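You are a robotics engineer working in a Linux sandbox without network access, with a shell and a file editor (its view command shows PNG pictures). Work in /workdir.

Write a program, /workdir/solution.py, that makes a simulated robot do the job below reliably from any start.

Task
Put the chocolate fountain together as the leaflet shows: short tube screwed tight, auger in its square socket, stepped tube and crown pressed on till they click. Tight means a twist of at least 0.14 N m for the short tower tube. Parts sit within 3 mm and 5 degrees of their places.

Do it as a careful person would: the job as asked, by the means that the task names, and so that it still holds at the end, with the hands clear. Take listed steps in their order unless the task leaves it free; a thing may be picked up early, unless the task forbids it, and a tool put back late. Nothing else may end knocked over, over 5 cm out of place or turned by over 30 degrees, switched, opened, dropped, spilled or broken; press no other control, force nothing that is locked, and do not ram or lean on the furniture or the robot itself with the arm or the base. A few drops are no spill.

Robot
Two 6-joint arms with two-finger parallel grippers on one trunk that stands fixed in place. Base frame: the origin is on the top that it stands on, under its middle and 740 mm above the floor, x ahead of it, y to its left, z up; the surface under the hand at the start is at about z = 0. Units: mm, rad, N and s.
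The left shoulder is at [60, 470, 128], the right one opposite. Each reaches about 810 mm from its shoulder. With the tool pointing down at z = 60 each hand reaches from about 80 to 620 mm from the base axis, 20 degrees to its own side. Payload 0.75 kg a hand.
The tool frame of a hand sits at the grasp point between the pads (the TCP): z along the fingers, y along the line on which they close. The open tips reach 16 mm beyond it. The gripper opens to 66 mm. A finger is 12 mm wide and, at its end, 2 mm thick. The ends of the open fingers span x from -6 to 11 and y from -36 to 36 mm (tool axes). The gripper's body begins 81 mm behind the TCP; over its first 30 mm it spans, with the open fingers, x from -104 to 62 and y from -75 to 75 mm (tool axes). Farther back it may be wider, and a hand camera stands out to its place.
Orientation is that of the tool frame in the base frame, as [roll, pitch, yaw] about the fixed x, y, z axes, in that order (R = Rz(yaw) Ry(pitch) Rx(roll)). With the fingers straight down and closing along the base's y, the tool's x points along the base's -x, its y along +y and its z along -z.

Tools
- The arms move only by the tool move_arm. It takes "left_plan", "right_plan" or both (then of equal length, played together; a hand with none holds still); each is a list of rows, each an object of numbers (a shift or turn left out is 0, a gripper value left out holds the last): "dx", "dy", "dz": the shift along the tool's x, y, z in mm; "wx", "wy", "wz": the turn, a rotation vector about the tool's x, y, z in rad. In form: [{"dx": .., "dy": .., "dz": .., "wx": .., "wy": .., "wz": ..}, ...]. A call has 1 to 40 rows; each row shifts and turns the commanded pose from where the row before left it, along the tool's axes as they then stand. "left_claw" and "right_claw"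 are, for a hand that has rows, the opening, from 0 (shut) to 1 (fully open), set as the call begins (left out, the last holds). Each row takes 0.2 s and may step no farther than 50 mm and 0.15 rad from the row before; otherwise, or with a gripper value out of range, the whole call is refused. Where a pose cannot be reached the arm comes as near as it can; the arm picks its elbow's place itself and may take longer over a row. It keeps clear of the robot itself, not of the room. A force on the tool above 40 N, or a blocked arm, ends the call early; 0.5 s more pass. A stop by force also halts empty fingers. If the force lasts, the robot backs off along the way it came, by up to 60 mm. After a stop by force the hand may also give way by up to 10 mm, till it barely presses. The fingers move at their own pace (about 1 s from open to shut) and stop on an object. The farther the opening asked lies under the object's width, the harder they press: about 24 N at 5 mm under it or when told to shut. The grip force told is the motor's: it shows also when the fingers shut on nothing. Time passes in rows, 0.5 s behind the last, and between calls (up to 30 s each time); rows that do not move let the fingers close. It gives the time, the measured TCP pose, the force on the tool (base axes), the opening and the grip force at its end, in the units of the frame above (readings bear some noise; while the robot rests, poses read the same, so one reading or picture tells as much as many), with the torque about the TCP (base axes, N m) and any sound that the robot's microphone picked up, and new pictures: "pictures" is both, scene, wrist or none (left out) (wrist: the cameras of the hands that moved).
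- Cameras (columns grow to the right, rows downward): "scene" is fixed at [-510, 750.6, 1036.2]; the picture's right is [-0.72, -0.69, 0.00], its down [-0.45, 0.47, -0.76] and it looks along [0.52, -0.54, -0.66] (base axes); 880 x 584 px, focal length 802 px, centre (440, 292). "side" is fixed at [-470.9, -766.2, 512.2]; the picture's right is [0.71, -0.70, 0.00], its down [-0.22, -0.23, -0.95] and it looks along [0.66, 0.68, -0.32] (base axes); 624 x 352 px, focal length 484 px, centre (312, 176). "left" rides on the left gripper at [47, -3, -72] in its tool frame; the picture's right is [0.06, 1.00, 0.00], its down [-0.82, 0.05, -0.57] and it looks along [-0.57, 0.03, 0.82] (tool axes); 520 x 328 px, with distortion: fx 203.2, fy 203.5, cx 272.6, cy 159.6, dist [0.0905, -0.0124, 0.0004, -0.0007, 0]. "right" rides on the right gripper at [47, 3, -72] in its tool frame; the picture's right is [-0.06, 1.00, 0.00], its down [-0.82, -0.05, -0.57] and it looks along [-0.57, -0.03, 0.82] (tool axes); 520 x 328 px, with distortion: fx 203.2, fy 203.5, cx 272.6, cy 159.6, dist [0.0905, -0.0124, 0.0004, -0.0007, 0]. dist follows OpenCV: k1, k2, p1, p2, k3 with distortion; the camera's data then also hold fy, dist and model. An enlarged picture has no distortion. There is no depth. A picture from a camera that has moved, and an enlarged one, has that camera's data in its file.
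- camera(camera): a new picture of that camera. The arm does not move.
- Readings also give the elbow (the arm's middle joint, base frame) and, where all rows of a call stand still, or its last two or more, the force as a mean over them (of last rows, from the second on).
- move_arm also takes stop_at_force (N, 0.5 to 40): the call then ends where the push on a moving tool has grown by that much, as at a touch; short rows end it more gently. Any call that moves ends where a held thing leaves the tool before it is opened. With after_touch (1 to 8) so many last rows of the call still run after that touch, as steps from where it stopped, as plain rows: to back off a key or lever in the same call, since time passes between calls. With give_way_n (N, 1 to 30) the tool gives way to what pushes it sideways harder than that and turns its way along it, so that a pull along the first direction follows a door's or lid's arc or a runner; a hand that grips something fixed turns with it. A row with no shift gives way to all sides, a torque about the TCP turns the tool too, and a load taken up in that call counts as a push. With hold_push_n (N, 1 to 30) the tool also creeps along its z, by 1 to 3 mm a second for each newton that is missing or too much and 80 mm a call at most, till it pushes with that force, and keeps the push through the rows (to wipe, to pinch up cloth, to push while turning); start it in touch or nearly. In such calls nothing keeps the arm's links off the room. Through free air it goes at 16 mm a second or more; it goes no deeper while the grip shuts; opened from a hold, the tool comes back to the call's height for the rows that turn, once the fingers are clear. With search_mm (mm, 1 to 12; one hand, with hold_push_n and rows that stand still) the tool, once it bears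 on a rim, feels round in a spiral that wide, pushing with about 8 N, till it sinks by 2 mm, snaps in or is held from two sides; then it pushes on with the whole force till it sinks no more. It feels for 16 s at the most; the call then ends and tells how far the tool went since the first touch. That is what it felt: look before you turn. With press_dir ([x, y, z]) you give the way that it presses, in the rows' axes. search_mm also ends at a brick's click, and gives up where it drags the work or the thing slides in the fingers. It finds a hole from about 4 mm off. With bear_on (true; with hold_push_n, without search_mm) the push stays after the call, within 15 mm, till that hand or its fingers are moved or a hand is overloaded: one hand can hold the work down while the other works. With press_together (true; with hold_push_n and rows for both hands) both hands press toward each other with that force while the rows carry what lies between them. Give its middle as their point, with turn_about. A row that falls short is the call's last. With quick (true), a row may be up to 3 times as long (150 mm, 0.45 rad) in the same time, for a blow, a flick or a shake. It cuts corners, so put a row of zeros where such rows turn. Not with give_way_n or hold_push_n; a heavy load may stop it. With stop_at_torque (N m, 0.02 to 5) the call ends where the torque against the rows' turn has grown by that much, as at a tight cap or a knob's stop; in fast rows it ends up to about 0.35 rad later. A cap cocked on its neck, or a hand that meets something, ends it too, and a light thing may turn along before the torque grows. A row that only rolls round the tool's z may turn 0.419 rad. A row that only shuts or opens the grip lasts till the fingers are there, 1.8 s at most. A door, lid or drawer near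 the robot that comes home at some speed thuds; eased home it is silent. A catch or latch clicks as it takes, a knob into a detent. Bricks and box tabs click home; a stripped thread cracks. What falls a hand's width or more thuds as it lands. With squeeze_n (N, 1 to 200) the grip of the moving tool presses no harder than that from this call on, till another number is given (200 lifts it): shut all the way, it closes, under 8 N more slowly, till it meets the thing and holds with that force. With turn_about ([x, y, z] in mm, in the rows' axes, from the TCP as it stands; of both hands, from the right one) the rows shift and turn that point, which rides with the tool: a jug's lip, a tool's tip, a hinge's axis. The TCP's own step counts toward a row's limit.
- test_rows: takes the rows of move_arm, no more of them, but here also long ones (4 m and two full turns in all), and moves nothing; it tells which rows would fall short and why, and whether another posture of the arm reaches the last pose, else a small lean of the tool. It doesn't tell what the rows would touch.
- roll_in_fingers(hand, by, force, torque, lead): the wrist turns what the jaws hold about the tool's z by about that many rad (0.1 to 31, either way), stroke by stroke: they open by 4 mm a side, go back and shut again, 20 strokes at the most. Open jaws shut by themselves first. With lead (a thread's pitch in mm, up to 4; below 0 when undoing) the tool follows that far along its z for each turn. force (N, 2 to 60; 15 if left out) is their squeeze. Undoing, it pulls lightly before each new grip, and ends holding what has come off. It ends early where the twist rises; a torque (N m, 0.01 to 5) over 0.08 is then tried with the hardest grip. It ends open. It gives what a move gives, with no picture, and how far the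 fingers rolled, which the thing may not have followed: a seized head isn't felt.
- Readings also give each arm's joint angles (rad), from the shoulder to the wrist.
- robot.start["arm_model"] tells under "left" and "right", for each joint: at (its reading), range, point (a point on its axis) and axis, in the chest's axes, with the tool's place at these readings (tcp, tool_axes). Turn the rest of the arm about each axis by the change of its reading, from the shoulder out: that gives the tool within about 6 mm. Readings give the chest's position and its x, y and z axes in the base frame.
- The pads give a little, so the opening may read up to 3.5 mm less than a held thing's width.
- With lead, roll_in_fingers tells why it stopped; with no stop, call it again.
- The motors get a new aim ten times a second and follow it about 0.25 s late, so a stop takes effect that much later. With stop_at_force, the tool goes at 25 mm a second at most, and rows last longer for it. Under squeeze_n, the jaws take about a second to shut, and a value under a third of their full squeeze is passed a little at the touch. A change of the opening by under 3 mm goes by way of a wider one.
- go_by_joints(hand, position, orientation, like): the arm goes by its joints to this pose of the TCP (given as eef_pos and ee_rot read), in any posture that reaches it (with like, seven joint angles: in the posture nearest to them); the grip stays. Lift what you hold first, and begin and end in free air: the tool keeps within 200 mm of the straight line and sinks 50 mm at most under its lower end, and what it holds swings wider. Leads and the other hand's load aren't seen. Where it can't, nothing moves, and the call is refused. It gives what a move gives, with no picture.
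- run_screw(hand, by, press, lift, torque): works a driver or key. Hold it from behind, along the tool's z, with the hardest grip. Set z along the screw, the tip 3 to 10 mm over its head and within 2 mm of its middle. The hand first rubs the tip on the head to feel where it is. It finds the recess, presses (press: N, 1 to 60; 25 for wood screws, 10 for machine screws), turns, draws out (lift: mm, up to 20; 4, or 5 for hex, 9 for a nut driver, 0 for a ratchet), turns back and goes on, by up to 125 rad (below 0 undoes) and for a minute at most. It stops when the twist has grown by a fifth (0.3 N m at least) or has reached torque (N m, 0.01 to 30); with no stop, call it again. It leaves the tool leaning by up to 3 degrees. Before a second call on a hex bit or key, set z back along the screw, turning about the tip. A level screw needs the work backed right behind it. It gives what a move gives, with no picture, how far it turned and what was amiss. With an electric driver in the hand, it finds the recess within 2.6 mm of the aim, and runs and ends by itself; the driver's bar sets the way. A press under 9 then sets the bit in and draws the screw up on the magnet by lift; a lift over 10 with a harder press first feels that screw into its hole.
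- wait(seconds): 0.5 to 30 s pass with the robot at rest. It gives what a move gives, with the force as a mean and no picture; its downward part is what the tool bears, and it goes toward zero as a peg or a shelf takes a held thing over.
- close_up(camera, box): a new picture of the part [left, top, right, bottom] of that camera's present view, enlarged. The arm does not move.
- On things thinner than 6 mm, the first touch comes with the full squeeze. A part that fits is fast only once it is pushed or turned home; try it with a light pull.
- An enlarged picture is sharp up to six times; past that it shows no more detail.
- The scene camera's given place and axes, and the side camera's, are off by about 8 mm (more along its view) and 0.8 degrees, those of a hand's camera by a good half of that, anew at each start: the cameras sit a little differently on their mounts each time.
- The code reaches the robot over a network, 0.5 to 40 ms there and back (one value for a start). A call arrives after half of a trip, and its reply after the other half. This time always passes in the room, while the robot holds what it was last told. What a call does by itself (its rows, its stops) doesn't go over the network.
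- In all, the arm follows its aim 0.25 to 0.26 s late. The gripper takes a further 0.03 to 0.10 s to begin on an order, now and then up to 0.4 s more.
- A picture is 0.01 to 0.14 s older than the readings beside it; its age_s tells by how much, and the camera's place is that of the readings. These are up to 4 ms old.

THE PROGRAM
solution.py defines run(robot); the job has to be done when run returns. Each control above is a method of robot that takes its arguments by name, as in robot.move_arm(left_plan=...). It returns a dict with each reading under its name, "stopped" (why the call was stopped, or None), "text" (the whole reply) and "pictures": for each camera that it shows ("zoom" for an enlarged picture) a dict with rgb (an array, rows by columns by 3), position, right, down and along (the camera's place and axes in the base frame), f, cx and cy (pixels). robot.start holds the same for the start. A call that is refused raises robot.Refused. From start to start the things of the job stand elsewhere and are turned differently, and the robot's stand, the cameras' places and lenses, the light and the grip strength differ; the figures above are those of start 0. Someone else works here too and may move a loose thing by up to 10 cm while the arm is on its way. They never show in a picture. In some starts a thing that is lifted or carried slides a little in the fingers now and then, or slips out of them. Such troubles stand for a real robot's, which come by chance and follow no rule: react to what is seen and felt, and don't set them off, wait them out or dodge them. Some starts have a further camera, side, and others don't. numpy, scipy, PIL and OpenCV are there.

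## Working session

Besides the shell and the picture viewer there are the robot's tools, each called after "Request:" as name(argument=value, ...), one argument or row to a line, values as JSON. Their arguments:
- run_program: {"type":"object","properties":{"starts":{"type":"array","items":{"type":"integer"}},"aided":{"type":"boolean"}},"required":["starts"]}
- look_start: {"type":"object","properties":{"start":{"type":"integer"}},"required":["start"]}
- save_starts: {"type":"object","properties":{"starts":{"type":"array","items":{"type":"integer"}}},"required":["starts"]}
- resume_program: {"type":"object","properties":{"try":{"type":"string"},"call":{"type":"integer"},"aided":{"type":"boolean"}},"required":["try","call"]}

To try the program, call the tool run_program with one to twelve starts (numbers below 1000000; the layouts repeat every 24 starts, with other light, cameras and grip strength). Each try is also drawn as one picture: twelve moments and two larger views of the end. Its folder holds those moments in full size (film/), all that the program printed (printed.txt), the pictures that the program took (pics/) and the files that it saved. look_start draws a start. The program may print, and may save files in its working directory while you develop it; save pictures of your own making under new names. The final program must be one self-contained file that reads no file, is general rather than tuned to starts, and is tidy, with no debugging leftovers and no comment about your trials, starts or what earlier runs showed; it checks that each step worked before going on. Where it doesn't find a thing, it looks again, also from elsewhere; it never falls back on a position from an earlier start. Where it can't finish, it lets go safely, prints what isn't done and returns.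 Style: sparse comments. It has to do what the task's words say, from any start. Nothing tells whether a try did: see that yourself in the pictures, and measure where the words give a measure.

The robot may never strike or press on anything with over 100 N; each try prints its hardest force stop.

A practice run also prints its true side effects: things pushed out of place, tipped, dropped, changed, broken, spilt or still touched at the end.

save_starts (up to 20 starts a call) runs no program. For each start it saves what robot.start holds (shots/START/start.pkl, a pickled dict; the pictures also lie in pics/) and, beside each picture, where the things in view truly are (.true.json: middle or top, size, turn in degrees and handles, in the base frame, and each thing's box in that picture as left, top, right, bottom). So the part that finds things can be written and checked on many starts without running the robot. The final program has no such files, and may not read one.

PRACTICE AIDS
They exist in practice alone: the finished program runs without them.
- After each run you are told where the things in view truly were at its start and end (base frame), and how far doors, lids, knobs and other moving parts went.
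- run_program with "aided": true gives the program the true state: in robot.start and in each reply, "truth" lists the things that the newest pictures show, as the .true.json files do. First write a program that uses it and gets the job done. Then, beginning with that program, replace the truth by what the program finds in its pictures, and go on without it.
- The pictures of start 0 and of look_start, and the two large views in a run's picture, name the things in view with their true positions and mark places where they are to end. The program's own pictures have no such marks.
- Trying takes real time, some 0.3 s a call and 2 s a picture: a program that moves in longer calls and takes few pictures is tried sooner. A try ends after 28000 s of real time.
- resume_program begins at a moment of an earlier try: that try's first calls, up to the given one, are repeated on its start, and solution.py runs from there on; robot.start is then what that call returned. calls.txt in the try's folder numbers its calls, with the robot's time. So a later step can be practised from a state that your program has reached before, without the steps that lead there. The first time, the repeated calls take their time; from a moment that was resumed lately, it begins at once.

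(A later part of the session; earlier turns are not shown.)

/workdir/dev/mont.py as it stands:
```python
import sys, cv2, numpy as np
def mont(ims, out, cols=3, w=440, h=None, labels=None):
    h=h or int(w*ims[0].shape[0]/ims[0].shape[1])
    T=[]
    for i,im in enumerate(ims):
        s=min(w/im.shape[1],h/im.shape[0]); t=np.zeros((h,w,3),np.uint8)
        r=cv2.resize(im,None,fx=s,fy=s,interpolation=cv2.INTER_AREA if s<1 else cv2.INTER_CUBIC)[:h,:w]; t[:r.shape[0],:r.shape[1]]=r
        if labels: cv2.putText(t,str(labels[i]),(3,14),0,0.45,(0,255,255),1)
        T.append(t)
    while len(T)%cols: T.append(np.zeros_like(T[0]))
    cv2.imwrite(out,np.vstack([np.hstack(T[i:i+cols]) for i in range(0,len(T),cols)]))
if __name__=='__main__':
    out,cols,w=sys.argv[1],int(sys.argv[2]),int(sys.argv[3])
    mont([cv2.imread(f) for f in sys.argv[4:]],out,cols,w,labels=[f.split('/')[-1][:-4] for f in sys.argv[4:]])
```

```bash
cd /workdir; ls runs; grep -v '^   q' runs/*4_start0/printed.txt | cut -c1-170 | head -30; grep '^   q' runs/*4_start0/printed.txt | head -12
```

```text
002_start0
003_start9
004_start0
004_start9
1  left t 1.1 pos [285.6  28.9 270.2] err [-0.9  1.8 -9.8] rot [-0.06 -0.11 -0.11] F [-4.4, 6.7, -2.9] T [-0.07, -0.08, 0.0] w 66.0 0.1 None
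2 park left t 5.3 pos [310.9 472.5 314.6] err [  0.918   2.5   -15.397] rot [-1.29  0.4  -0.02] F [8.1, -1.9, 6.6] T [0.07, 0.11, 0.13] w 66.0 0.1 None
3  right t 6.1 pos [ 306.  -285.3  344.7] err [ 1.4  1.8 -0.8] rot [-0.09  0.17  0.32] F [7.3, 6.3, 8.4] T [-0.14, 0.07, 0.13] w 66.0 0.1 None
4 park right t 8.0 pos [ 311.1 -470.4  329. ] err [ 1.118 -0.4   -0.997] rot [ 0.61  0.28 -0.32] F [7.9, 1.1, 7.1] T [-0.08, 0.16, -0.17] w 66.0 0.2 None
5 cal right t 15.2 pos [ 353.9 -125.1  348.1] err [ 0.221 -2.922 -2.115] rot [-0.35  0.28 -0.57] F [-3.6, -3.2, -3.5] T [-0.13, 0.09, -0.13] w 66.0 0.1 None
8 cal right t 17.0 pos [231.  -96.3 411.3] err [ 0.715  0.071 -4.301] rot [-0.77 -0.23 -0.39] F [-1.9, -6.3, -10.6] T [0.14, -0.01, 0.01] w 66.0 0.1 None
11 cal right t 19.2 pos [ 308.7 -168.6  320.6] err [-0.313  1.754 -1.341] rot [-0.75  0.04  0.21] F [4.0, 7.0, 5.6] T [-0.19, 0.1, 0.03] w 66.0 0.1 None
14 cal right t 22.0 pos [ 288.6 -190.3  255.1] err [ 0.662  1.598 -0.354] rot [-0.31 -0.25  0.49] F [5.6, 5.1, 3.2] T [-0.09, -0.13, 0.09] w 66.0 0.0 None
17 cal right t 23.8 pos [ 370.2 -250.   382.5] err [-2.722 -1.121 -1.993] rot [-0.03  0.22  0.23] F [-8.2, -3.6, -9.8] T [0.13, -0.13, 0.13] w 66.0 0.1 None
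20 cal right t 25.6 pos [ 351.5 -298.8  402.6] err [-0.553 -2.697 -1.061] rot [0.02 0.18 0.16] F [-7.0, -6.0, -11.9] T [0.09, -0.12, 0.16] w 66.0 0.1 None
23 cal right t 27.0 pos [ 276.9 -272.5  375.2] err [ 0.27  -0.214  1.7  ] rot [-0.23 -0.04 -0.05] F [4.6, 3.7, 7.8] T [-0.15, 0.04, 0.05] w 66.0 0.1 None
26 cal right t 28.6 pos [ 233.4 -217.6  307.8] err [-0.024 -0.347  1.815] rot [-0.46 -0.37 -0.16] F [4.6, 3.0, 5.9] T [-0.18, 0.09, 0.09] w 66.0 0.1 None
29 cal right t 30.2 pos [ 322.8 -152.2  286.2] err [-4.305 -1.505 -2.209] rot [-0.88 -0.08  0.3 ] F [-3.9, -4.5, -3.6] T [-0.2, 0.13, 0.09] w 66.0 0.0 None
32 cal right t 32.8 pos [ 302.5 -270.2  308.6] err [-0.324 -0.307 -2.168] rot [-0.25 -0.05  0.59] F [1.9, 1.9, -0.5] T [-0.1, -0.24, 0.03] w 66.0 0.0 None
35 cal right t 35.0 pos [ 175.6 -113.4  287.1] err [-1.356 -2.103 -2.323] rot [-0.48 -0.56  0.36] F [-2.9, -9.8, -8.2] T [0.1, 0.02, 0.14] w 66.0 0.0 None
38 cal right t 37.2 pos [ 351.  -120.6  294.6] err [-1.92   0.333 -0.433] rot [-0.17  0.17  0.63] F [-10.0, -12.2, -10.1] T [0.14, -0.03, 0.16] w 66.0 0.1 None
41 cal right t 38.6 pos [ 304.6 -148.2  259.3] err [ 2.194  1.93  -3.802] rot [-0.4   0.12 -0.16] F [8.9, 10.7, 6.1] T [-0.1, 0.05, 0.15] w 66.0 0.0 None
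44 cal right t 40.6 pos [155.8 -45.8 295.5] err [-1.634 -2.632 -2.746] rot [-0.69 -0.46  0.1 ] F [-2.6, -12.6, -8.3] T [-0.12, 0.09, 0.01] w 66.0 0.1 None
47 cal right t 42.8 pos [ 219.6 -242.4  253.8] err [-1.074  1.484 -0.702] rot [-0.21 -0.1  -0.13] F [3.3, 5.5, 5.4] T [-0.18, 0.04, -0.15] w 66.0 0.0 None
50 cal right t 45.0 pos [178.3 -60.1 330.9] err [-0.883 -2.432 -3.075] rot [-0.64 -0.3   0.07] F [-2.3, -9.8, -9.9] T [0.09, 0.0, 0.04] w 66.0 0.1 None
53 cal right t 46.6 pos [ 197.2 -173.   380.3] err [-0.746  4.489 -6.626] rot [-0.93  0.02  0.22] F [-0.9, 1.2, -6.8] T [0.08, -0.1, -0.06] w 66.0 0.1 None
56 cal right t 48.0 pos [ 179.3 -141.2  318.2] err [-0.048  0.582  2.609] rot [ 0.09 -0.31 -0.16] F [0.9, 2.7, 6.0] T [-0.14, 0.04, -0.03] w 66.0 0.0 None
59 cal right t 49.2 pos [ 171.2 -126.8  323. ] err [ 1.044  2.295 -1.703] rot [-0.39 -0.26 -0.18] F [2.5, 8.8, 7.1] T [-0.11, 0.06, -0.01] w 66.0 0.1 None
62 cal right t 50.6 pos [ 165.8 -122.   340.2] err [ 1.291  0.723 -0.735] rot [-0.73 -0.23 -0.41] F [3.1, 7.3, 7.6] T [-0.17, 0.05, -0.15] w 66.0 0.1 None
65 cal right t 51.8 pos [ 140.2 -160.3  327.4] err [ 0.304  0.002 -0.676] rot [-0.31 -0.35 -0.42] F [2.5, 6.6, 6.4] T [-0.2, 0.1, -0.09] w 66.0 0.0 None
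68 cal right t 52.9 pos [ 154.6 -196.9  315.6] err [-1.88   1.038  0.928] rot [-0.11 -0.39  0.09] F [-0.4, 5.6, 5.7] T [-0.17, 0.03, -0.11] w 66.0 0.1 None
71 cal right t 55.3 pos [257.2 -12.4 353.7] err [-1.817 -0.688 -2.293] rot [-0.58 -0.47  0.39] F [-7.8, -12.9, -12.6] T [0.08, -0.18, 0.02] w 66.0 0.1 None
74 cal right t 58.1 pos [ 146.4 -316.9  343.5] err [-2.404 -0.265  1.701] rot [ 0.57 -0.56  0.56] F [0.6, 2.4, 6.1] T [-0.02, 0.02, 0.12] w 66.0 0.1 None
77 cal right t 60.5 pos [221.2 -89.8 367.7] err [-1.41  -2.141 -4.193] rot [-0.74 -0.1   0.33] F [-1.5, -7.8, -7.4] T [-0.19, 0.08, 0.14] w 66.0 0.1 None
80 cal right t 61.9 pos [200.7  -5.5 373.1] err [-1.38  -0.317 -2.853] rot [-0.63 -0.31 -0.01] F [-2.8, -13.1, -12.8] T [0.08, -0.03, 0.06] w 66.0 0.1 None
   q [-0.028 -0.314  1.606  0.023  1.859 -0.021] want [ 0.001 -0.305  1.545  0.     1.903 -0.   ]
   q [-0.01  -0.298  1.543  0.012  1.904 -0.002] want [-0.001 -0.307  1.546  0.     1.903 -0.001]
   q [ 0.866 -0.033  1.328 -0.003  1.234 -2.796] want [ 0.869 -0.029  1.32  -0.     1.231 -2.8  ]
   q [ 1.148 -0.023  1.054 -0.012  1.58  -2.796] want [ 1.143 -0.026  1.045 -0.001  1.58  -2.8  ]
   q [ 1.052 -0.356  1.852 -0.442  0.899 -2.213] want [ 1.046 -0.365  1.86  -0.437  0.888 -2.209]
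   q [ 0.653 -0.384  2.053  0.56   0.902 -2.082] want [ 0.648 -0.392  2.06   0.566  0.902 -2.077]
   q [ 0.478 -0.133  1.281  0.267  1.545 -1.703] want [ 0.478 -0.123  1.266  0.264  1.547 -1.7  ]
   q [ 0.529 -0.054  1.037  0.003  1.93  -1.211] want [ 0.537 -0.048  1.027 -0.001  1.932 -1.201]
   q [ 0.74  -0.325  1.435 -0.003  1.707 -1.201] want [ 0.74  -0.328  1.446 -0.001  1.699 -1.201]
   q [ 0.981 -0.586  1.986 -0.021  1.052 -1.185] want [ 0.97  -0.589  1.995 -0.001  1.043 -1.199]
   q [ 0.885 -0.344  1.99  -0.021  0.579 -1.189] want [ 0.874 -0.336  1.983 -0.002  0.568 -1.199]
   q [ 0.349 -0.525  1.993  0.616  1.148 -0.937] want [ 0.349 -0.528  1.991  0.614  1.146 -0.924]
```

```bash
cd /workdir; cat > /tmp/t.py <<'EOF'
exec(open('/workdir/dev/base0.py').read())
import sys; sys.path.insert(0,'/workdir/dev')
from mont import mont
L=pickle.load(open('/workdir/runs/004_start0/log.pkl','rb'))
ims=[];lab=[]
for e in L['log']:
    if e['name']=='close_up' and e['tag']!='calz': ims.append(e['reply']['pictures']['zoom']['rgb'][:,:,::-1]); lab.append(e['n'])
mont(ims,'/tmp/m.png',3,520,labels=lab)
ims=[];lab=[]
for e in L['log']:
    if e['name']=='camera' and e['tag']=='cal': ims.append(list(e['reply']['pictures'].values())[0]['rgb'][:,:,::-1]); lab.append(e['n'])
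mont(ims[::5],'/tmp/m2.png',3,520,labels=lab[::5])
EOF
python3 /tmp/t.py; du -sh runs/*; df -h /workdir
```

```text
9.8M	runs/002_start0
40M	runs/003_start9
111M	runs/004_start0
115M	runs/004_start9
Filesystem      Size  Used Avail Use% Mounted on
/dev/vda        252G  1.7G   80G   3% /
```

View /tmp/m.png

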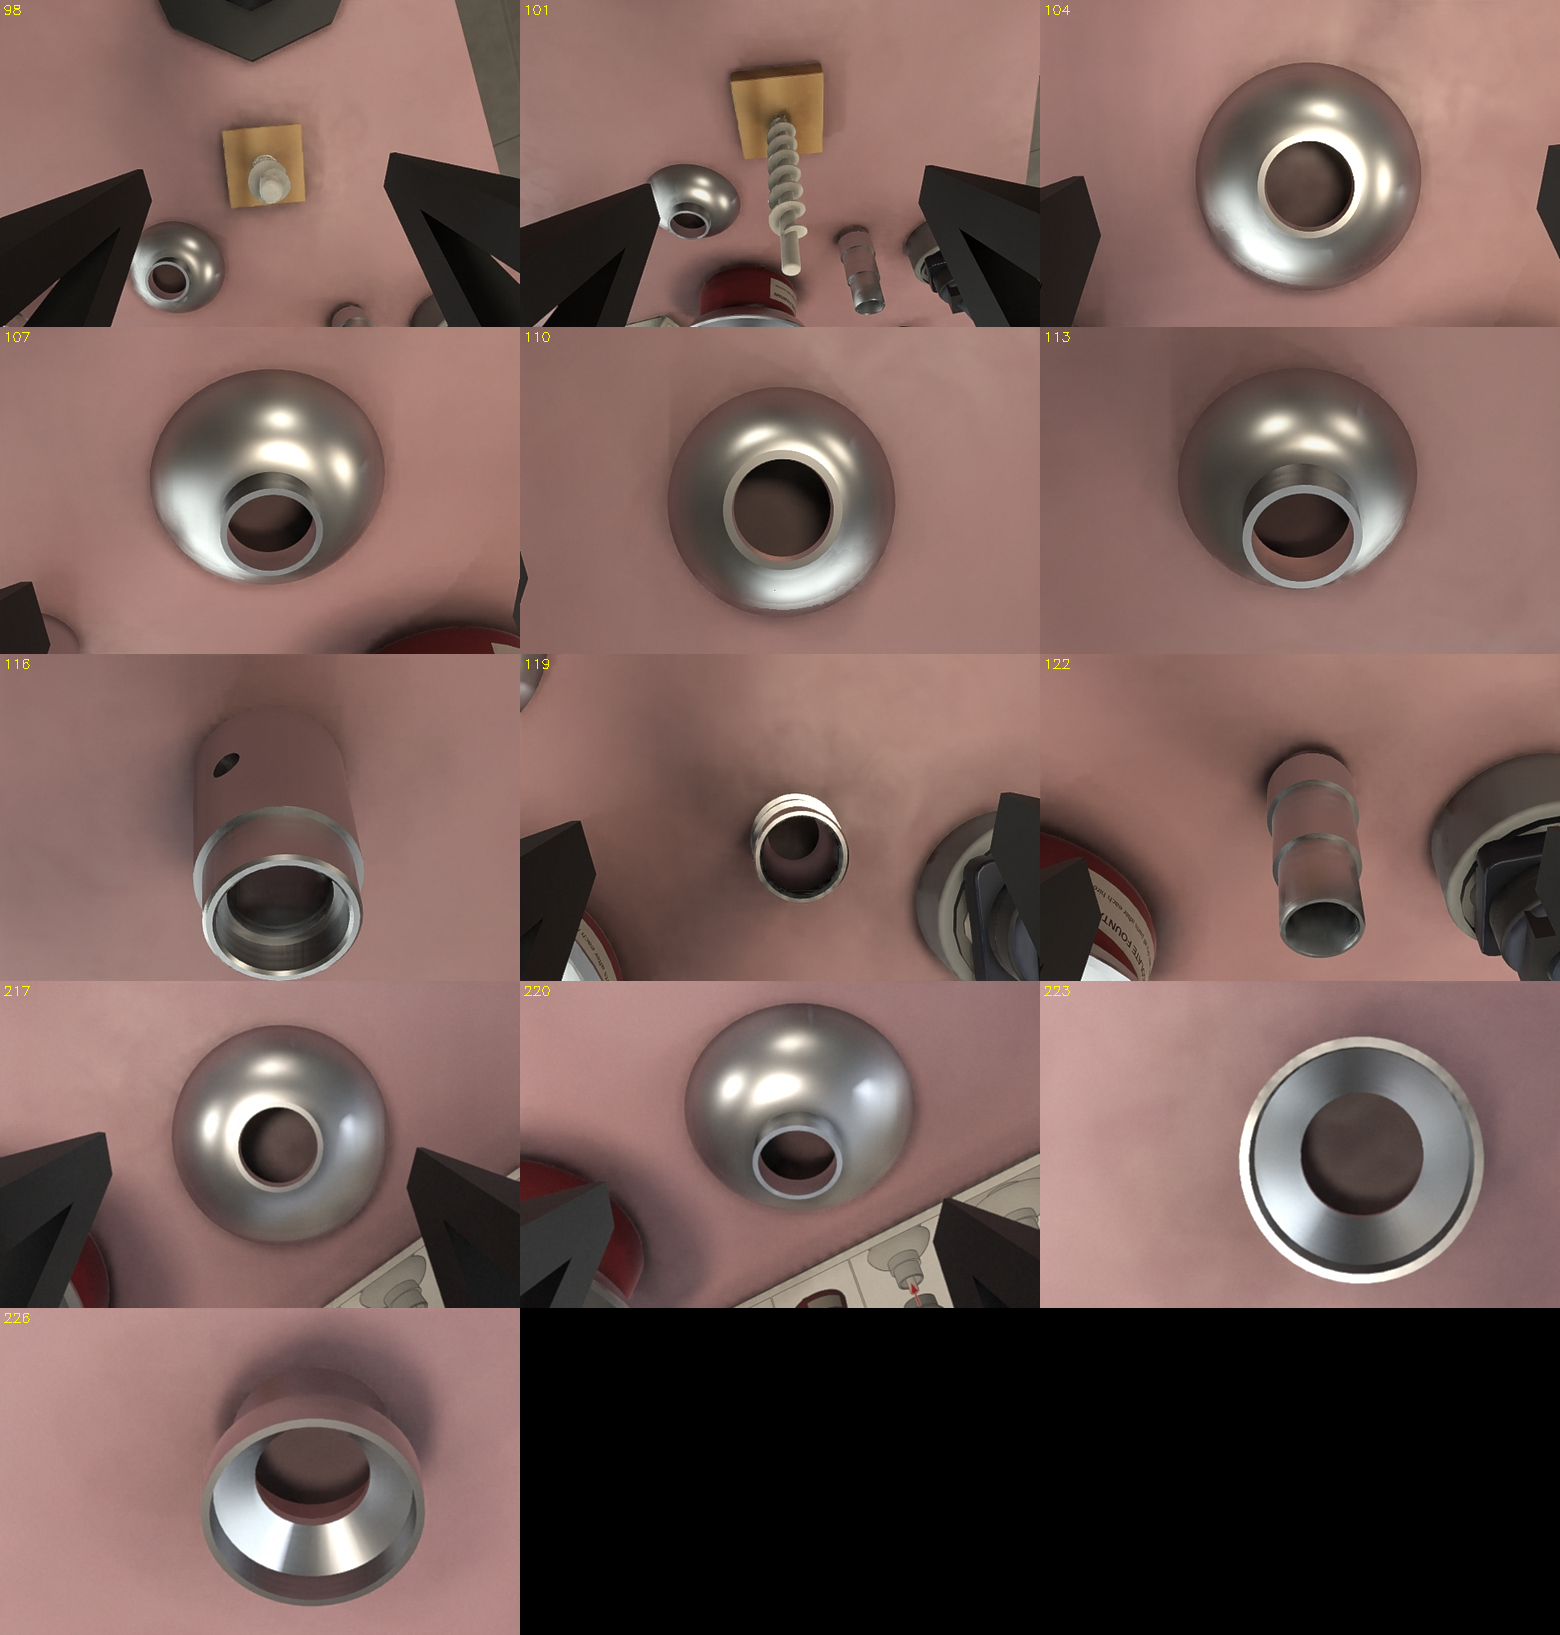

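View /tmp/m2.png

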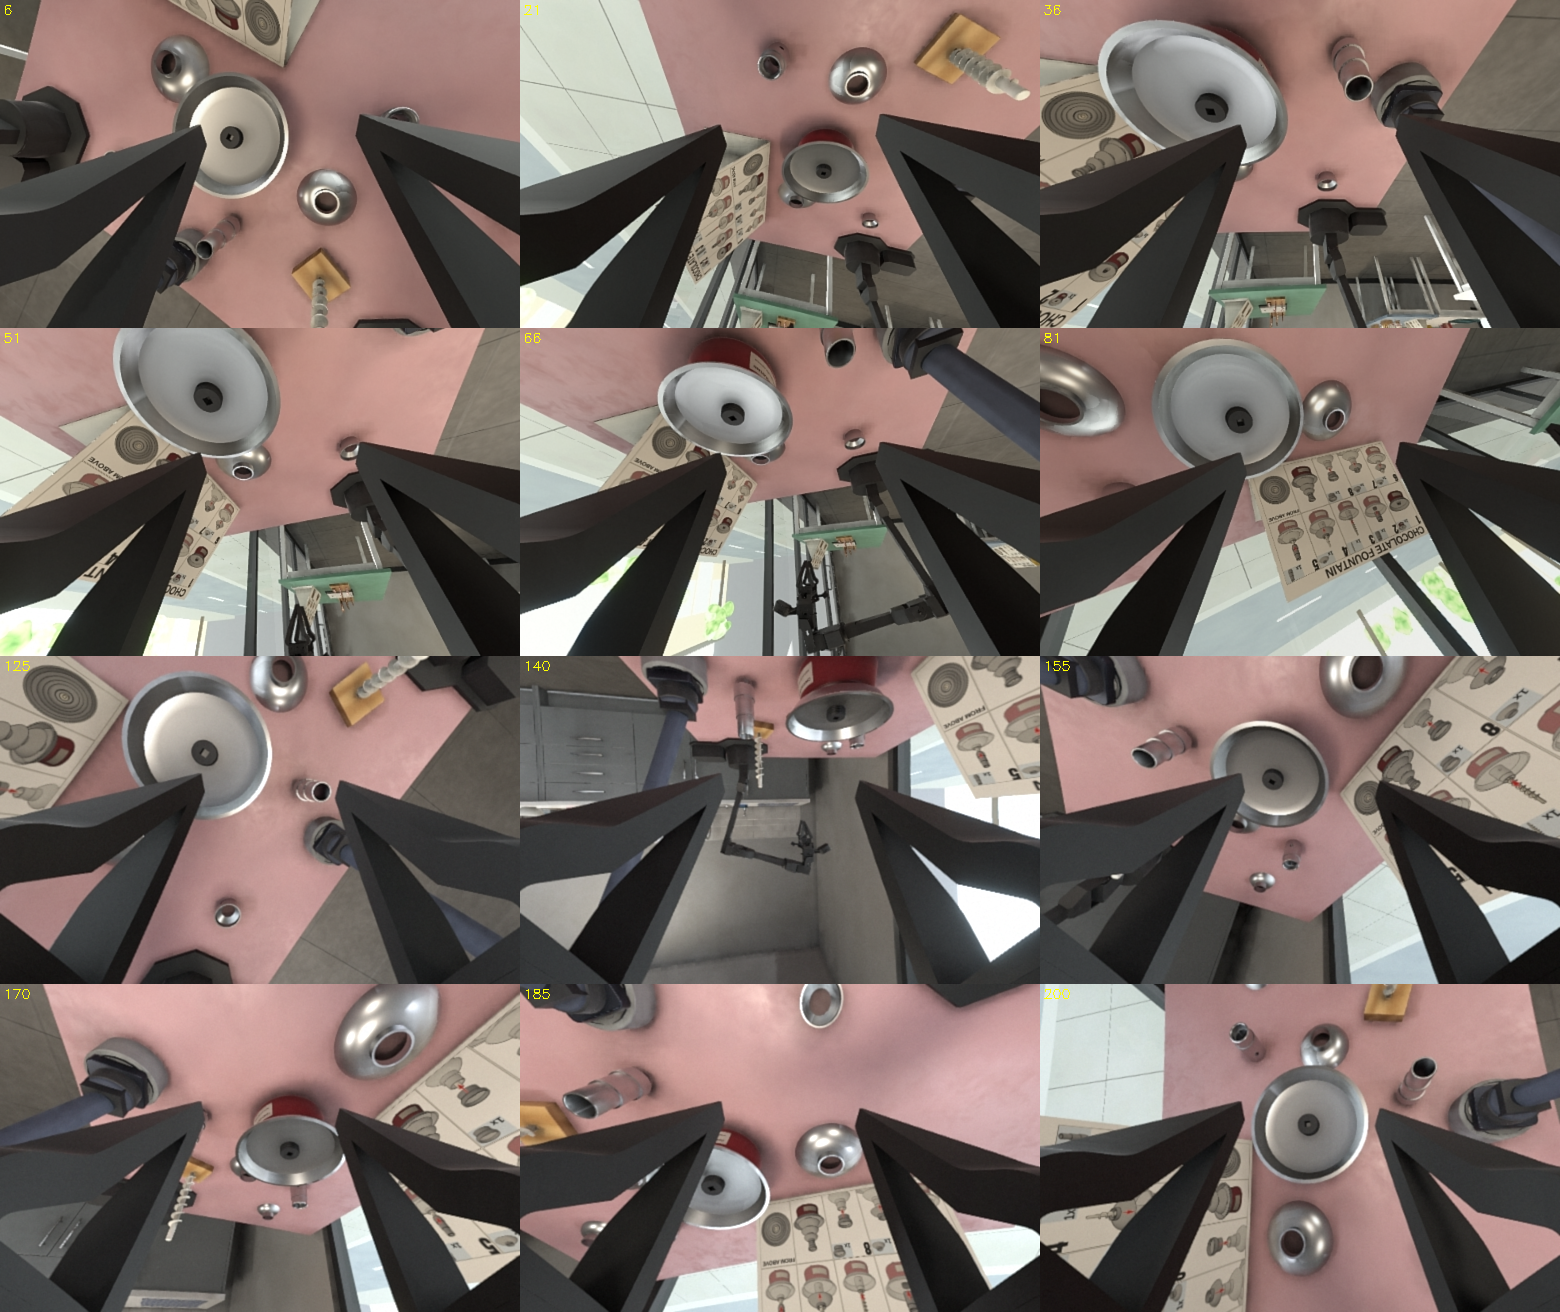

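```bash
cd /workdir/dev; cat > vis0.py <<'EOF'
import pickle, numpy as np, cv2
from scipy.spatial.transform import Rotation as Rot
from scipy.optimize import least_squares
np.set_printoptions(precision=2, suppress=True, linewidth=170)
def rv(v): return Rot.from_rotvec(v).as_matrix()
def vr(R): return Rot.from_matrix(R).as_rotvec()
def rpy(a): return Rot.from_euler('xyz', a).as_matrix()
class Pic:
    def __init__(s,d):
        s.rgb=d['rgb']; s.pos=np.array(d['position'],float)
        s.R=Rot.from_matrix(np.array([d['right'],d['down'],d['along']]).T).as_matrix()
        s.f=np.array([d['f'],d.get('fy',d['f'])]); s.c=np.array([d['cx'],d['cy']])-0.5; s.dist=d.get('dist')
        s.im=cv2.GaussianBlur(s.rgb.astype(np.float32),(0,0),0.8); s.H,s.W=s.rgb.shape[:2]
    def px(s,P):
        z=np.maximum(P[...,2],1.); x=P[...,0]/z; y=P[...,1]/z
        if s.dist is not None:
            k1,k2,p1,p2,k3=s.dist; r2=np.minimum(x*x+y*y,4); k=1+k1*r2+k2*r2*r2
            x,y=x*k+2*p1*x*y+p2*(r2+2*x*x), y*k+p1*(r2+2*y*y)+2*p2*x*y
        return np.stack([x,y],-1)*s.f+s.c
    def rel(s,t,R=np.eye(3)): return s.R.T@(t-s.pos), s.R.T@R
    def profile(s,uv,n,offs):
        g=(uv[:,None]+n[:,None]*offs[None,:,None]).astype(np.float32)
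        return cv2.remap(s.im,g[...,0],g[...,1],cv2.INTER_CUBIC,borderMode=cv2.BORDER_REPLICATE)
def hidden(prof,P,eye):
    a=prof; b=np.roll(prof,-1,0); D=eye-P; L=np.linalg.norm(D,axis=1)[:,None]; D=D/L
    dr=(b-a)[:,0]; dz=(b-a)[:,1]; dz=np.where(abs(dz)<1e-3,1e-3,dz); k=dr/dz
    flat=abs((b-a)[:,1])<1e-3
    r0=a[:,0]+k*(P[:,2:]-a[:,1]); r1=k*D[:,2:]
    A=(D[:,:2]**2).sum(1)[:,None]-r1**2; B=(P[:,:2]*D[:,:2]).sum(1)[:,None]-r0*r1; C=(P[:,:2]**2).sum(1)[:,None]-r0**2
    disc=B*B-A*C; sq=np.sqrt(np.maximum(disc,0)); hit=np.zeros(len(P),bool)
    for sg in(-1,1):
        t=(-B+sg*sq)/np.where(abs(A)<1e-9,1e-9,A); u=(P[:,2:]+t*D[:,2:]-a[:,1])/dz
        hit|=((disc>0)&(t>0.7)&(t<L)&(u>=0)&(u<=1)&~flat).any(1)
    t=(a[:,1]-P[:,2:])/np.where(abs(D[:,2:])<1e-9,1e-9,D[:,2:]); r=np.hypot(P[:,:1]+t*D[:,:1],P[:,1:2]+t*D[:,1:2])
    return hit|((t>0.7)&(t<L)&(r>np.minimum(a[:,0],b[:,0]))&(r<np.maximum(a[:,0],b[:,0]))&flat).any(1)
def ring(r,z,n=72):
    a=np.arange(n)*2*np.pi/n; c,s=np.cos(a),np.sin(a)
    return np.stack([r*c,r*s,z+0*a],1),np.stack([-s,c,0*a],1)
def normals(pic,P,T,t,R):
    uv=pic.px(P@R.T+t); d=pic.px((P+0.2*T)@R.T+t)-uv; d/=np.linalg.norm(d,axis=1)[:,None]+1e-12
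    return uv,np.stack([d[:,1],-d[:,0]],1)
def grads(pic,uv,n,rng,step=0.5):
    offs=np.arange(-rng-0.5,rng+0.51,step); pr=pic.profile(uv,n,offs); k=int(round(0.5/step))
    return offs[k:-k],np.linalg.norm(pr[:,2*k:]-pr[:,:-2*k],axis=2)/np.sqrt(3)
def peaks(pic,uv,n,rng):
    o,g=grads(pic,uv,n,rng); l,m,r=g[:,:-2],g[:,1:-1],g[:,2:]
    pk=(m>l)&(m>=r)&(m>1.5); d=0.5*(l-r)/np.minimum(l-2*m+r,-1e-6)
    return o[1:-1]+0.5*np.clip(d,-.5,.5),np.where(pk,m,0)
def inside(pic,uv,m=3): return (uv[:,0]>m)&(uv[:,0]<pic.W-m)&(uv[:,1]>m)&(uv[:,1]<pic.H-m)
def shift_search(pic,uv,n,rng,blur=1.2):
    im=cv2.GaussianBlur(pic.rgb.astype(np.float32),(0,0),blur)
    gx=cv2.Sobel(im,-1,1,0)/8; gy=cv2.Sobel(im,-1,0,1)/8
    xx,yy,xy=(gx*gx).sum(2),(gy*gy).sum(2),(gx*gy).sum(2); m=xx+yy; w=np.sqrt(m)/(np.sqrt(m)+8)/(m+1e-3)
    pad=rng+400; c2=np.pad((xx-yy)*w,pad); s2=np.pad(2*xy*w,pad); S=np.zeros((2*rng+1,2*rng+1),np.float32)
    for (u,v),(a,b) in zip(np.round(uv).astype(int)+pad,n):
        if u-rng<0 or v-rng<0 or u+rng+1>c2.shape[1] or v+rng+1>c2.shape[0]: continue
        S+=(a*a-b*b)*c2[v-rng:v+rng+1,u-rng:u+rng+1]+2*a*b*s2[v-rng:v+rng+1,u-rng:u+rng+1]
    i,j=np.unravel_index(S.argmax(),S.shape); return np.array([j-rng,i-rng]),S.max()/len(uv)
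def draw(pic,uvs,scale=2,col=(0,255,0),im=None):
    if im is None: im=cv2.resize(pic.rgb[:,:,::-1],None,fx=scale,fy=scale,interpolation=cv2.INTER_CUBIC)
    for u,v in uvs:
        if abs(u)<5000 and abs(v)<5000: cv2.circle(im,(int(round(((u+.5)*scale-.5)*16)),int(round(((v+.5)*scale-.5)*16))),14,col,-1,cv2.LINE_AA,4)
    return im
EOF
cat > geo1.py <<'EOF'
from vis0 import *
from mont import mont
import sys
G={'short tower tube':[(25,0),(25,58),(22.5,60),(22.5,74),(21.5,75),(19.5,75),(18.5,74),(18.5,62),(15,60),(15,0)],
'stepped tower tube':[(18,0),(18,12),(22.5,13),(22.5,34),(20,36),(20,72),(17.5,74),(17.5,111),(16.8,112),(15,112),(15,0)],
'fountain crown':[(21,0),(21,16),(27,22),(27,32),(24.5,32),(24.5,25),(14,17),(18,14),(18,0)],
'large fountain tier':[(72,0),(26,29),(26,42),(23,42),(23,28),(70,0)],
'middle fountain tier':[(58,0),(23.5,25),(23.5,38),(20.5,38),(20.5,24),(56,0)],
'small fountain tier':[(45,0),(21,21),(21,34),(18,34),(18,20),(43,0)],
'fountain base':[(0,0),(78,0),(78,70),(101.5,100),(101.5,104),(97,104),(83,76),(18,76),(18,92),(17,94),(0,94)]}
def views(name):
    out=[]
    for run in ('003_start9','004_start0','004_start9'):
        L=pickle.load(open(f'../runs/{run}/log.pkl','rb')); T={t['name']:t for t in L['start']['truth']}
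        k=0
        for e in L['log']:
            if e['name']!='close_up': continue
            if e['tag'].startswith(name) or (name=='fountain base' and (e['tag'].startswith('boss') or (e['tag']=='calz' and (k:=k+1)%8==0))):
                out.append((Pic(e['reply']['pictures']['zoom']),np.r_[T[name]['centre'][:2],0.],run+':'+str(e['n'])))
    return out
def model(prof,t,R,n=72):
    eye=-R.T@t; P=[];T=[];I=[]
    for i,(r,z) in enumerate(prof):
        if r<1: continue
        p,tt=ring(r,z,n); v=~hidden(prof,p,eye); P.append(p[v]);T.append(tt[v]);I+= [i]*v.sum()
    return np.vstack(P),np.vstack(T),np.array(I)
if __name__=='__main__':
  for name in G:
    prof=np.array(G[name],float); V=views(name); ims=[]; poses=[]
    for pic,c,lab in V:
        t,R=pic.rel(c); best=None
        for sc in np.arange(0.92,1.081,0.02):
            P,T,I=model(prof,t*sc,R); uv,n=normals(pic,P,T,t*sc,R); d,s=shift_search(pic,uv[::2],n[::2],110,1.6)
            if best is None or s>best[0]: best=(s,d,sc)
        s,d,sc=best; t=t*sc; t[:2]+=d/pic.f*(t+R[:,2]*prof[:,1].max()*.8)[2]
        P,T,I=model(prof,t,R); uv,n=normals(pic,P,T,t,R); ims.append(draw(pic,uv,1)); poses.append((t,R)); print(name,lab,d,round(sc,2),round(s,2))
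    pickle.dump(poses,open(f'/tmp/pose_{name}.pkl','wb'))
    mont(ims,f'/tmp/g_{name.split()[0]}_{name.split()[1]}.png',3,520,328,labels=[v[2] for v in V])
EOF
time python3 geo1.py
```

```text
short tower tube 003_start9:1 [ 22 -53] 0.98 0.49
short tower tube 003_start9:2 [19  1] 1.0 0.38
short tower tube 004_start0:116 [15 29] 0.98 0.44
short tower tube 004_start9:113 [-3 51] 1.0 0.59
short tower tube 004_start9:116 [-8 52] 0.98 0.32
stepped tower tube 003_start9:3 [-11 -54] 1.0 0.49
stepped tower tube 003_start9:4 [21  6] 1.0 0.15
stepped tower tube 004_start0:119 [20 32] 1.04 0.56
stepped tower tube 004_start0:122 [16 33] 1.0 0.39
stepped tower tube 004_start9:217 [-9 29] 1.08 0.51
stepped tower tube 004_start9:220 [-6 36] 1.04 0.31
fountain crown 003_start9:5 [-18 -45] 1.02 0.46
fountain crown 003_start9:6 [20  8] 1.0 0.38
fountain crown 004_start0:223 [58 11] 1.02 0.7
fountain crown 004_start0:226 [50  9] 1.02 0.38
fountain crown 004_start9:223 [28 41] 1.02 0.63
fountain crown 004_start9:226 [108 110] 1.04 0.07
large fountain tier 003_start9:7 [ -6 -43] 0.98 0.6
large fountain tier 003_start9:8 [17  5] 1.0 0.31
large fountain tier 004_start0:217 [19  3] 1.04 0.61
large fountain tier 004_start0:220 [17  2] 1.02 0.58
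large fountain tier 004_start9:211 [ 3 18] 1.04 0.61
large fountain tier 004_start9:214 [ 6 23] 1.04 0.54
middle fountain tier 003_start9:9 [ 23 -51] 0.98 0.58
middle fountain tier 003_start9:10 [ 7 -2] 1.02 0.45
middle fountain tier 004_start0:104 [10 23] 1.0 0.65
middle fountain tier 004_start0:107 [ 8 25] 1.0 0.63
middle fountain tier 004_start9:104 [-7 31] 1.02 0.56
small fountain tier 003_start9:11 [ 36 -50] 0.98 0.56
small fountain tier 003_start9:12 [17 -2] 1.02 0.5
small fountain tier 004_start0:110 [ 2 19] 0.98 0.59
small fountain tier 004_start0:113 [ 0 23] 0.98 0.61
small fountain tier 004_start9:107 [-17  38] 1.0 0.55
small fountain tier 004_start9:110 [-22  43] 1.02 0.53
fountain base 003_start9:15 [  1 -28] 0.98 0.43
fountain base 003_start9:16 [9 3] 1.0 0.35
fountain base 003_start9:17 [17  6] 1.0 0.27
fountain base 003_start9:18 [  2 -28] 0.92 0.23
fountain base 004_start0:28 [-11   8] 0.98 0.39
fountain base 004_start0:52 [ 8 27] 0.98 0.38
fountain base 004_start0:76 [27 12] 0.96 0.48
fountain base 004_start0:129 [ -2 -27] 0.98 0.48
fountain base 004_start0:153 [ 16 -25] 0.96 0.4
fountain base 004_start0:177 [11  2] 1.0 0.45
fountain base 004_start0:201 [9 3] 1.0 0.53
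fountain base 004_start9:28 [-24   6] 1.0 0.44
fountain base 004_start9:52 [-1 40] 1.0 0.35
fountain base 004_start9:76 [ 2 25] 1.0 0.34
fountain base 004_start9:123 [-14 -27] 0.98 0.41
fountain base 004_start9:147 [7 9] 1.02 0.31
fountain base 004_start9:171 [16 21] 1.02 0.35
fountain base 004_start9:195 [-33 -17] 1.0 0.48
real	0m47.732s
user	0m44.348s
sys	0m3.402s
```

```bash
cd /workdir/dev; cat > geo2.py <<'EOF'
from geo1 import *
def joint(name,prof,fixed,use=None,tie=(),sched=(4,3,2,1.5,1,0.8,0.7),skip=(),free_from=1):
    V=views(name); poses=pickle.load(open(f'/tmp/pose_{name}.pkl','rb')); prof=np.array(prof,float); prof0=prof.copy()
    ok=[i for i,v in enumerate(V) if v[2] not in skip]; V=[V[i] for i in ok]; poses=[poses[i] for i in ok]; R0=[p[1] for p in poses]
    nv=len(V); npf=prof.size
    for si,sig in enumerate(sched):
      for it in range(3):
        H=np.zeros((5*nv+npf,)*2); g=np.zeros(5*nv+npf); stat=np.zeros((len(prof),3))
        for k,((pic,c,lab),(t,R)) in enumerate(zip(V,poses)):
            P,T,I=model(prof,t,R,120); uv,n=normals(pic,P,T,t,R); m=inside(pic,uv)
            if use is not None: m&=np.isin(I,use)
            P,T,I,uv,n=P[m],T[m],I[m],uv[m],n[m]
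            o,s=peaks(pic,uv,n,int(3*sig+1)); w=s/(s+8)*np.exp(-o*o/2/sig**2); j=w.argmax(1); r=o[np.arange(len(j)),j]; w=w.max(1)
            X=P@R.T+t; J=np.zeros((len(P),5*nv+npf)); D=np.stack([((pic.px(X+e*.01)-uv)*n).sum(1)/.01 for e in np.eye(3)],1)
            J[:,5*k:5*k+3]=D; J[:,5*k+3]=(D*np.cross(R[:,0],P@R.T)).sum(1); J[:,5*k+4]=(D*np.cross(R[:,1],P@R.T)).sum(1)
            rad=np.c_[P[:,:2]/np.hypot(P[:,0],P[:,1])[:,None],0*P[:,0]]@R.T
            J[np.arange(len(P)),5*nv+2*I]=(D*rad).sum(1); J[np.arange(len(P)),5*nv+2*I+1]=D@R[:,2]
            H+=J.T@(J*w[:,None]); g+=J.T@(w*r)
            e=vr(R.T@R0[k])[:2]; H[5*k+3,5*k+3]+=2000; H[5*k+4,5*k+4]+=2000; g[5*k+3:5*k+5]+=2000*e
            np.add.at(stat,I,np.c_[w*0+1,w,w*r*r])
        pw=np.full(prof.shape,3. if si>=free_from else 1e4)
        for i,c in fixed: pw[i,c]=1e7
        H[5*nv:,5*nv:]+=np.diag(pw.ravel()); g[5*nv:]+=(pw*(prof0-prof)).ravel()
        for i,j,c in tie:
            v=np.zeros(len(g)); v[5*nv+2*i+c]=1; v[5*nv+2*j+c]=-1; H+=1e6*np.outer(v,v); g+=1e6*v*(prof[j,c]-prof[i,c])
        d=np.linalg.solve(H+1e-3*np.eye(len(g)),g); prof+=d[5*nv:].reshape(prof.shape)
        poses=[(t+d[5*k:5*k+3],R@rv([d[5*k+3],d[5*k+4],0])) for k,(t,R) in enumerate(poses)]
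    print(name)
    for p,s in zip(prof,stat): print('  ',p,int(s[0]),round(s[1]/max(s[0],1),2),round(np.sqrt(s[2]/max(s[1],1e-6)),2))
    ims=[]
    for (pic,c,lab),(t,R) in zip(V,poses):
        P,T,I=model(prof,t,R,48); uv=pic.px(P@R.T+t); im=draw(pic,uv,3); lo=np.maximum((uv.min(0)*3-25).astype(int),0); hi=(uv.max(0)*3+25).astype(int)
        ims.append(im[lo[1]:hi[1],lo[0]:hi[0]])
    return prof,poses,V,ims
if __name__=='__main__':
    A=[]
    n='short tower tube'; r=joint(n,G[n],[(0,0),(0,1),(4,1),(5,1),(1,0)],tie=[(2,3,0),(6,7,0),(8,9,0)]); A+=[r[3][i] for i in(0,2,3)]
    n='stepped tower tube'; r=joint(n,G[n],[(0,1),(8,1),(9,1),(2,0),(3,0)],tie=[(0,1,0),(4,5,0),(6,7,0),(9,10,0)],skip=['003_start9:4']); A+=[r[3][i] for i in(0,1,2)]
    mont(A,'/tmp/m.png',3,520,700)
EOF
time python3 geo2.py
```

```text
short tower tube
   [25.  0.] 226 0.18 0.36
   [25.   55.06] 374 0.57 0.28
   [22.48 58.35] 241 0.16 0.52
   [22.48 73.96] 508 0.61 0.28
   [21.46 75.  ] 555 0.68 0.19
   [19.7 75. ] 569 0.72 0.19
   [18.76 73.85] 513 0.66 0.28
   [18.76 62.45] 298 0.52 0.26
   [15.41 62.39] 365 0.63 0.27
   [15.41  0.77] 82 0.38 0.61
stepped tower tube
   [17.69  0.  ] 121 0.37 0.4
   [17.69 12.  ] 0 0.0 0.0
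   [22.5  11.67] 214 0.54 0.29
   [22.5  35.75] 341 0.59 0.28
   [20.03 35.82] 226 0.5 0.27
   [20.03 73.88] 370 0.54 0.32
   [16.77 73.04] 241 0.28 0.69
   [ 16.77 111.97] 600 0.65 0.3
   [ 16.75 112.  ] 598 0.65 0.29
   [ 15.23 112.  ] 600 0.66 0.3
   [15.23 -0.48] 141 0.42 0.61
real	0m6.339s
user	0m6.791s
sys	0m2.431s
```

View /tmp/m.png

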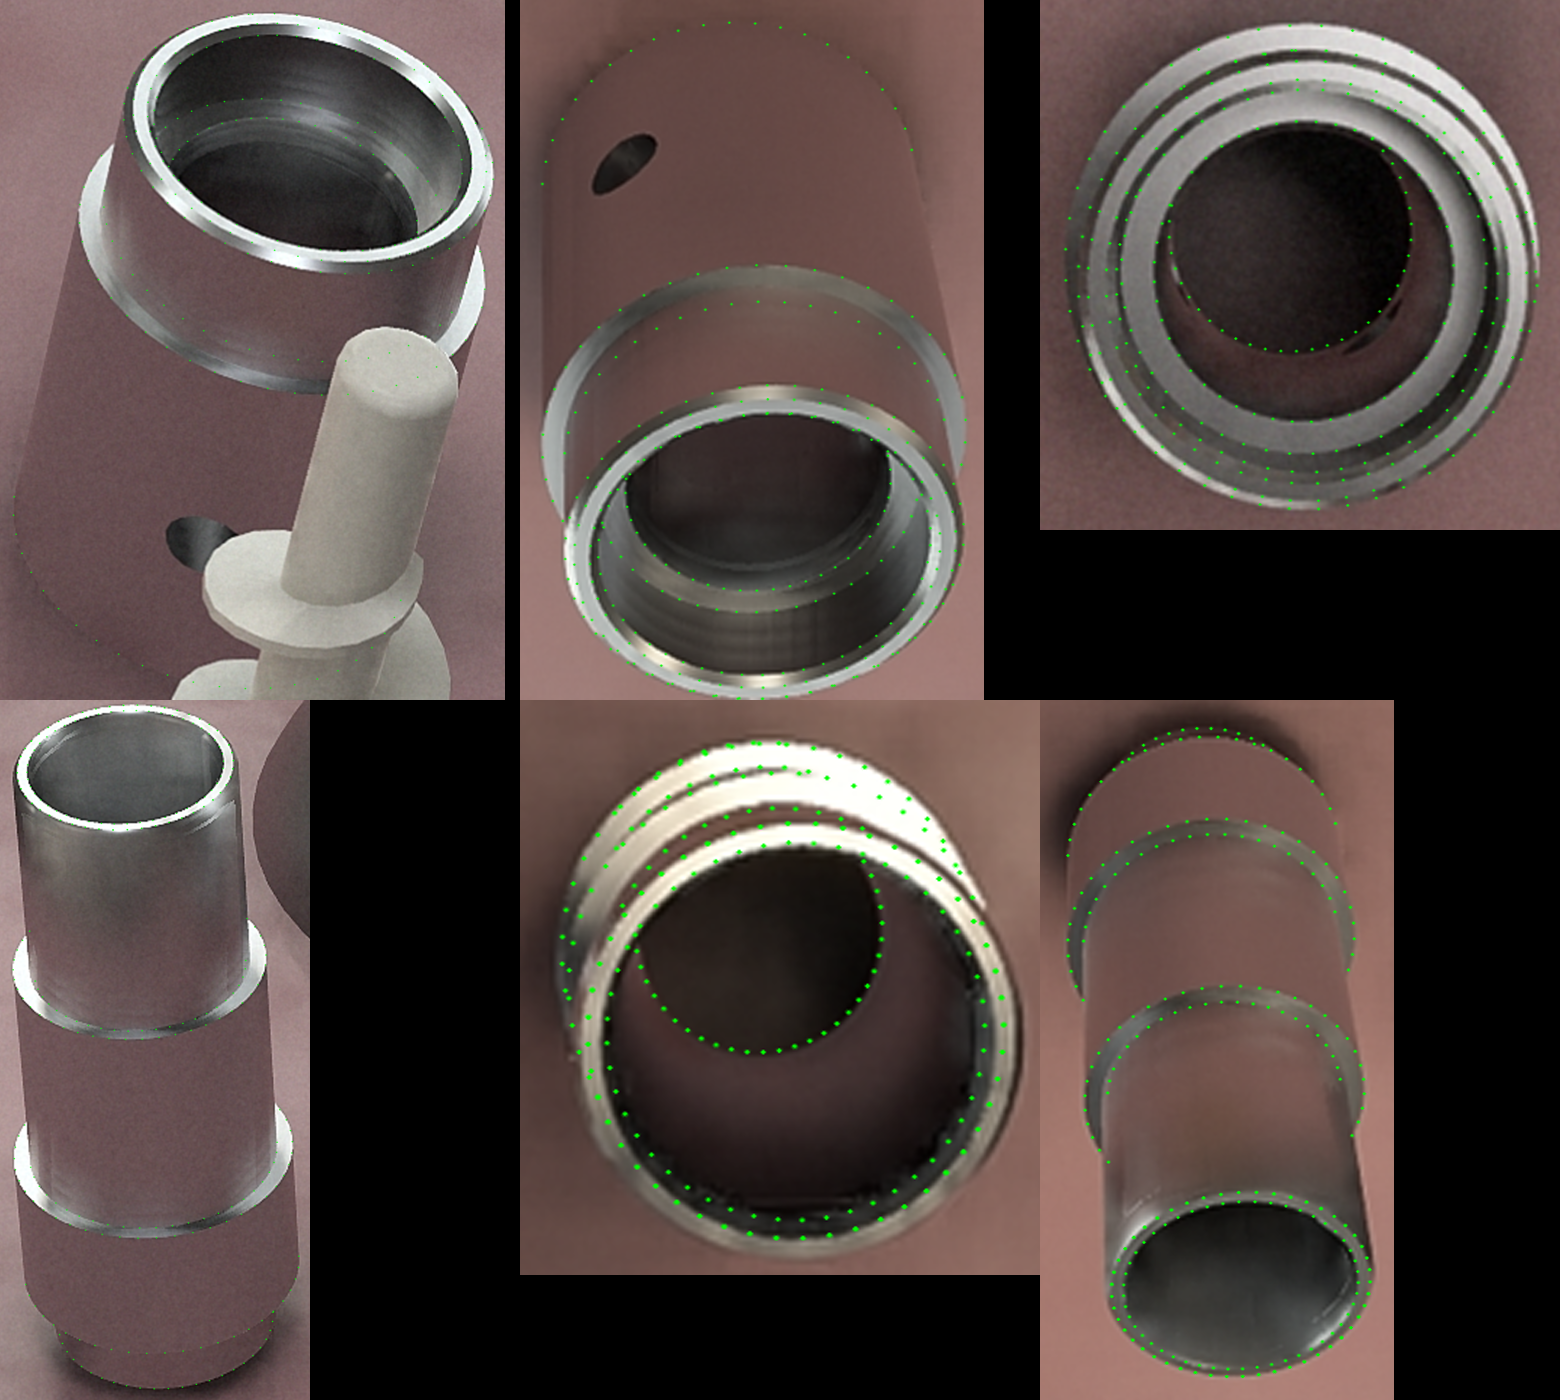

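```bash
cd /workdir/dev; python3 - <<'EOF'
import re
s=open('geo1.py').read()
s=s.replace("[(25,0),(25,58),(22.5,60),(22.5,74),(21.5,75),(19.5,75),(18.5,74),(18.5,62),(15,60),(15,0)]","[(25,0),(25,55),(22.5,55),(22.5,74),(21.5,75),(19.6,75),(18.6,74),(18.6,62.5),(15.3,62.5),(15.3,0)]")
s=s.replace("[(18,0),(18,12),(22.5,13),(22.5,34),(20,36),(20,72),(17.5,74),(17.5,111),(16.8,112),(15,112),(15,0)]","[(18,0),(18,12),(22.5,12),(22.5,36),(20,36),(20,74),(17.5,74),(17.5,111),(16.8,112),(15.1,112),(15.1,0)]")
s=s.replace("np.arange(0.92,1.081,0.02)","np.arange(0.94,1.081,0.015)").replace("110,1.6)","70,1.2)")
open('geo1.py','w').write(s)
EOF
python3 geo1.py > /dev/null; cat > /tmp/t.py <<'EOF'
import sys; sys.path.insert(0,'/workdir/dev')
from geo2 import *
A=[]
n='short tower tube'; r=joint(n,G[n],[(0,0),(0,1),(4,1),(5,1),(1,0)],tie=[(2,3,0),(6,7,0),(8,9,0),(1,2,1),(7,8,1)],sched=(2,1.5,1,.8,.7))
n='stepped tower tube'; r=joint(n,G[n],[(0,1),(8,1),(9,1),(2,0),(3,0)],tie=[(0,1,0),(4,5,0),(6,7,0),(9,10,0),(3,4,1),(5,6,1)],skip=['003_start9:4'],sched=(2,1.5,1,.8,.7))
n='fountain crown'; r=joint(n,G[n],[(0,1),(3,1),(4,1),(3,0),(2,0)],tie=[(0,1,0),(4,5,0)],skip=['004_start9:226'],sched=(6,4,3,2,1.5,1,.8,.7)); A+=[r[3][i] for i in(0,1,3)]
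for n in('large','middle','small'):
    n+=' fountain tier'; r=joint(n,G[n],[(0,0),(0,1),(2,1),(3,1)],tie=[(1,2,0),(3,4,0)],sched=(6,4,3,2,1.5,1,.8,.7)); A+=[r[3][i] for i in(1,)]
n='fountain base'; r=joint(n,G[n],[(1,1),(4,0),(4,1),(5,1)],tie=[(7,8,0),(6,7,1)],sched=(8,6,4,3,2,1.5,1,.8,.7),skip=['003_start9:18']); A+=[r[3][i] for i in(0,1,2)]
mont(A,'/tmp/m.png',3,520,420)
EOF
python3 /tmp/t.py
```

```text
short tower tube
   [25.  0.] 235 0.18 0.39
   [25. 55.] 373 0.55 0.26
   [22.47 55.  ] 249 0.42 0.33
   [22.47 73.95] 502 0.59 0.32
   [21.48 75.  ] 554 0.65 0.25
   [19.72 75.  ] 567 0.66 0.23
   [18.76 73.87] 516 0.6 0.3
   [18.76 62.53] 292 0.49 0.31
   [15.39 62.53] 366 0.64 0.24
   [15.39  0.17] 78 0.22 0.63
stepped tower tube
   [17.56  0.  ] 123 0.38 0.45
   [17.56 12.  ] 0 0.0 0.0
   [22.5  11.75] 232 0.44 0.34
   [22.5  35.85] 346 0.42 0.41
   [20.   35.85] 240 0.37 0.43
   [20.   73.83] 359 0.45 0.42
   [17.32 73.83] 249 0.4 0.52
   [ 17.32 111.1 ] 477 0.42 0.52
   [ 16.78 112.  ] 598 0.55 0.41
   [ 15.26 112.  ] 600 0.48 0.37
   [15.26  0.01] 123 0.12 0.64
fountain crown
   [20.99 -0.  ] 170 0.4 0.24
   [20.99 15.91] 75 0.09 0.51
   [27.   21.99] 195 0.34 0.33
   [27. 32.] 600 0.68 0.21
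   [24.88 32.  ] 600 0.69 0.22
   [24.88 22.57] 367 0.41 0.59
   [14.36 15.06] 399 0.69 0.27
   [18. 14.] 0 0.0 0.0
   [18.33  0.4 ] 37 0.59 0.17
large fountain tier
   [72.  0.] 674 0.38 0.3
   [26.02 27.99] 235 0.39 0.33
   [26.02 42.  ] 720 0.62 0.24
   [22.89 42.  ] 720 0.74 0.17
   [22.89 26.68] 399 0.61 0.3
   [70. -0.] 0 0.0 0.0
middle fountain tier
   [58.  0.] 567 0.46 0.29
   [23.53 24.04] 228 0.54 0.2
   [23.53 38.  ] 600 0.61 0.19
   [20.41 38.  ] 600 0.81 0.13
   [20.41 22.8 ] 304 0.65 0.28
   [56.  0.] 0 0.0 0.0
small fountain tier
   [45.  0.] 660 0.42 0.26
   [21.03 20.02] 246 0.48 0.23
   [21.03 34.  ] 720 0.66 0.19
   [17.93 34.  ] 720 0.8 0.14
   [17.93 18.91] 409 0.68 0.25
   [43.  0.] 0 0.0 0.0
fountain base
   [0. 0.] 0 0.0 0.0
   [70.8  0. ] 391 0.21 0.58
   [76.4 72. ] 158 0.24 0.6
   [101.53 103.9 ] 1906 0.6 0.22
   [101.5 104. ] 1906 0.59 0.23
   [ 95.51 104.  ] 1935 0.58 0.25
   [83.99 83.22] 1705 0.59 0.25
   [19.08 83.22] 972 0.35 0.5
   [19.08 91.87] 2040 0.44 0.38
   [19.  91.9] 2040 0.45 0.36
   [ 0. 94.] 0 0.0 0.0
```

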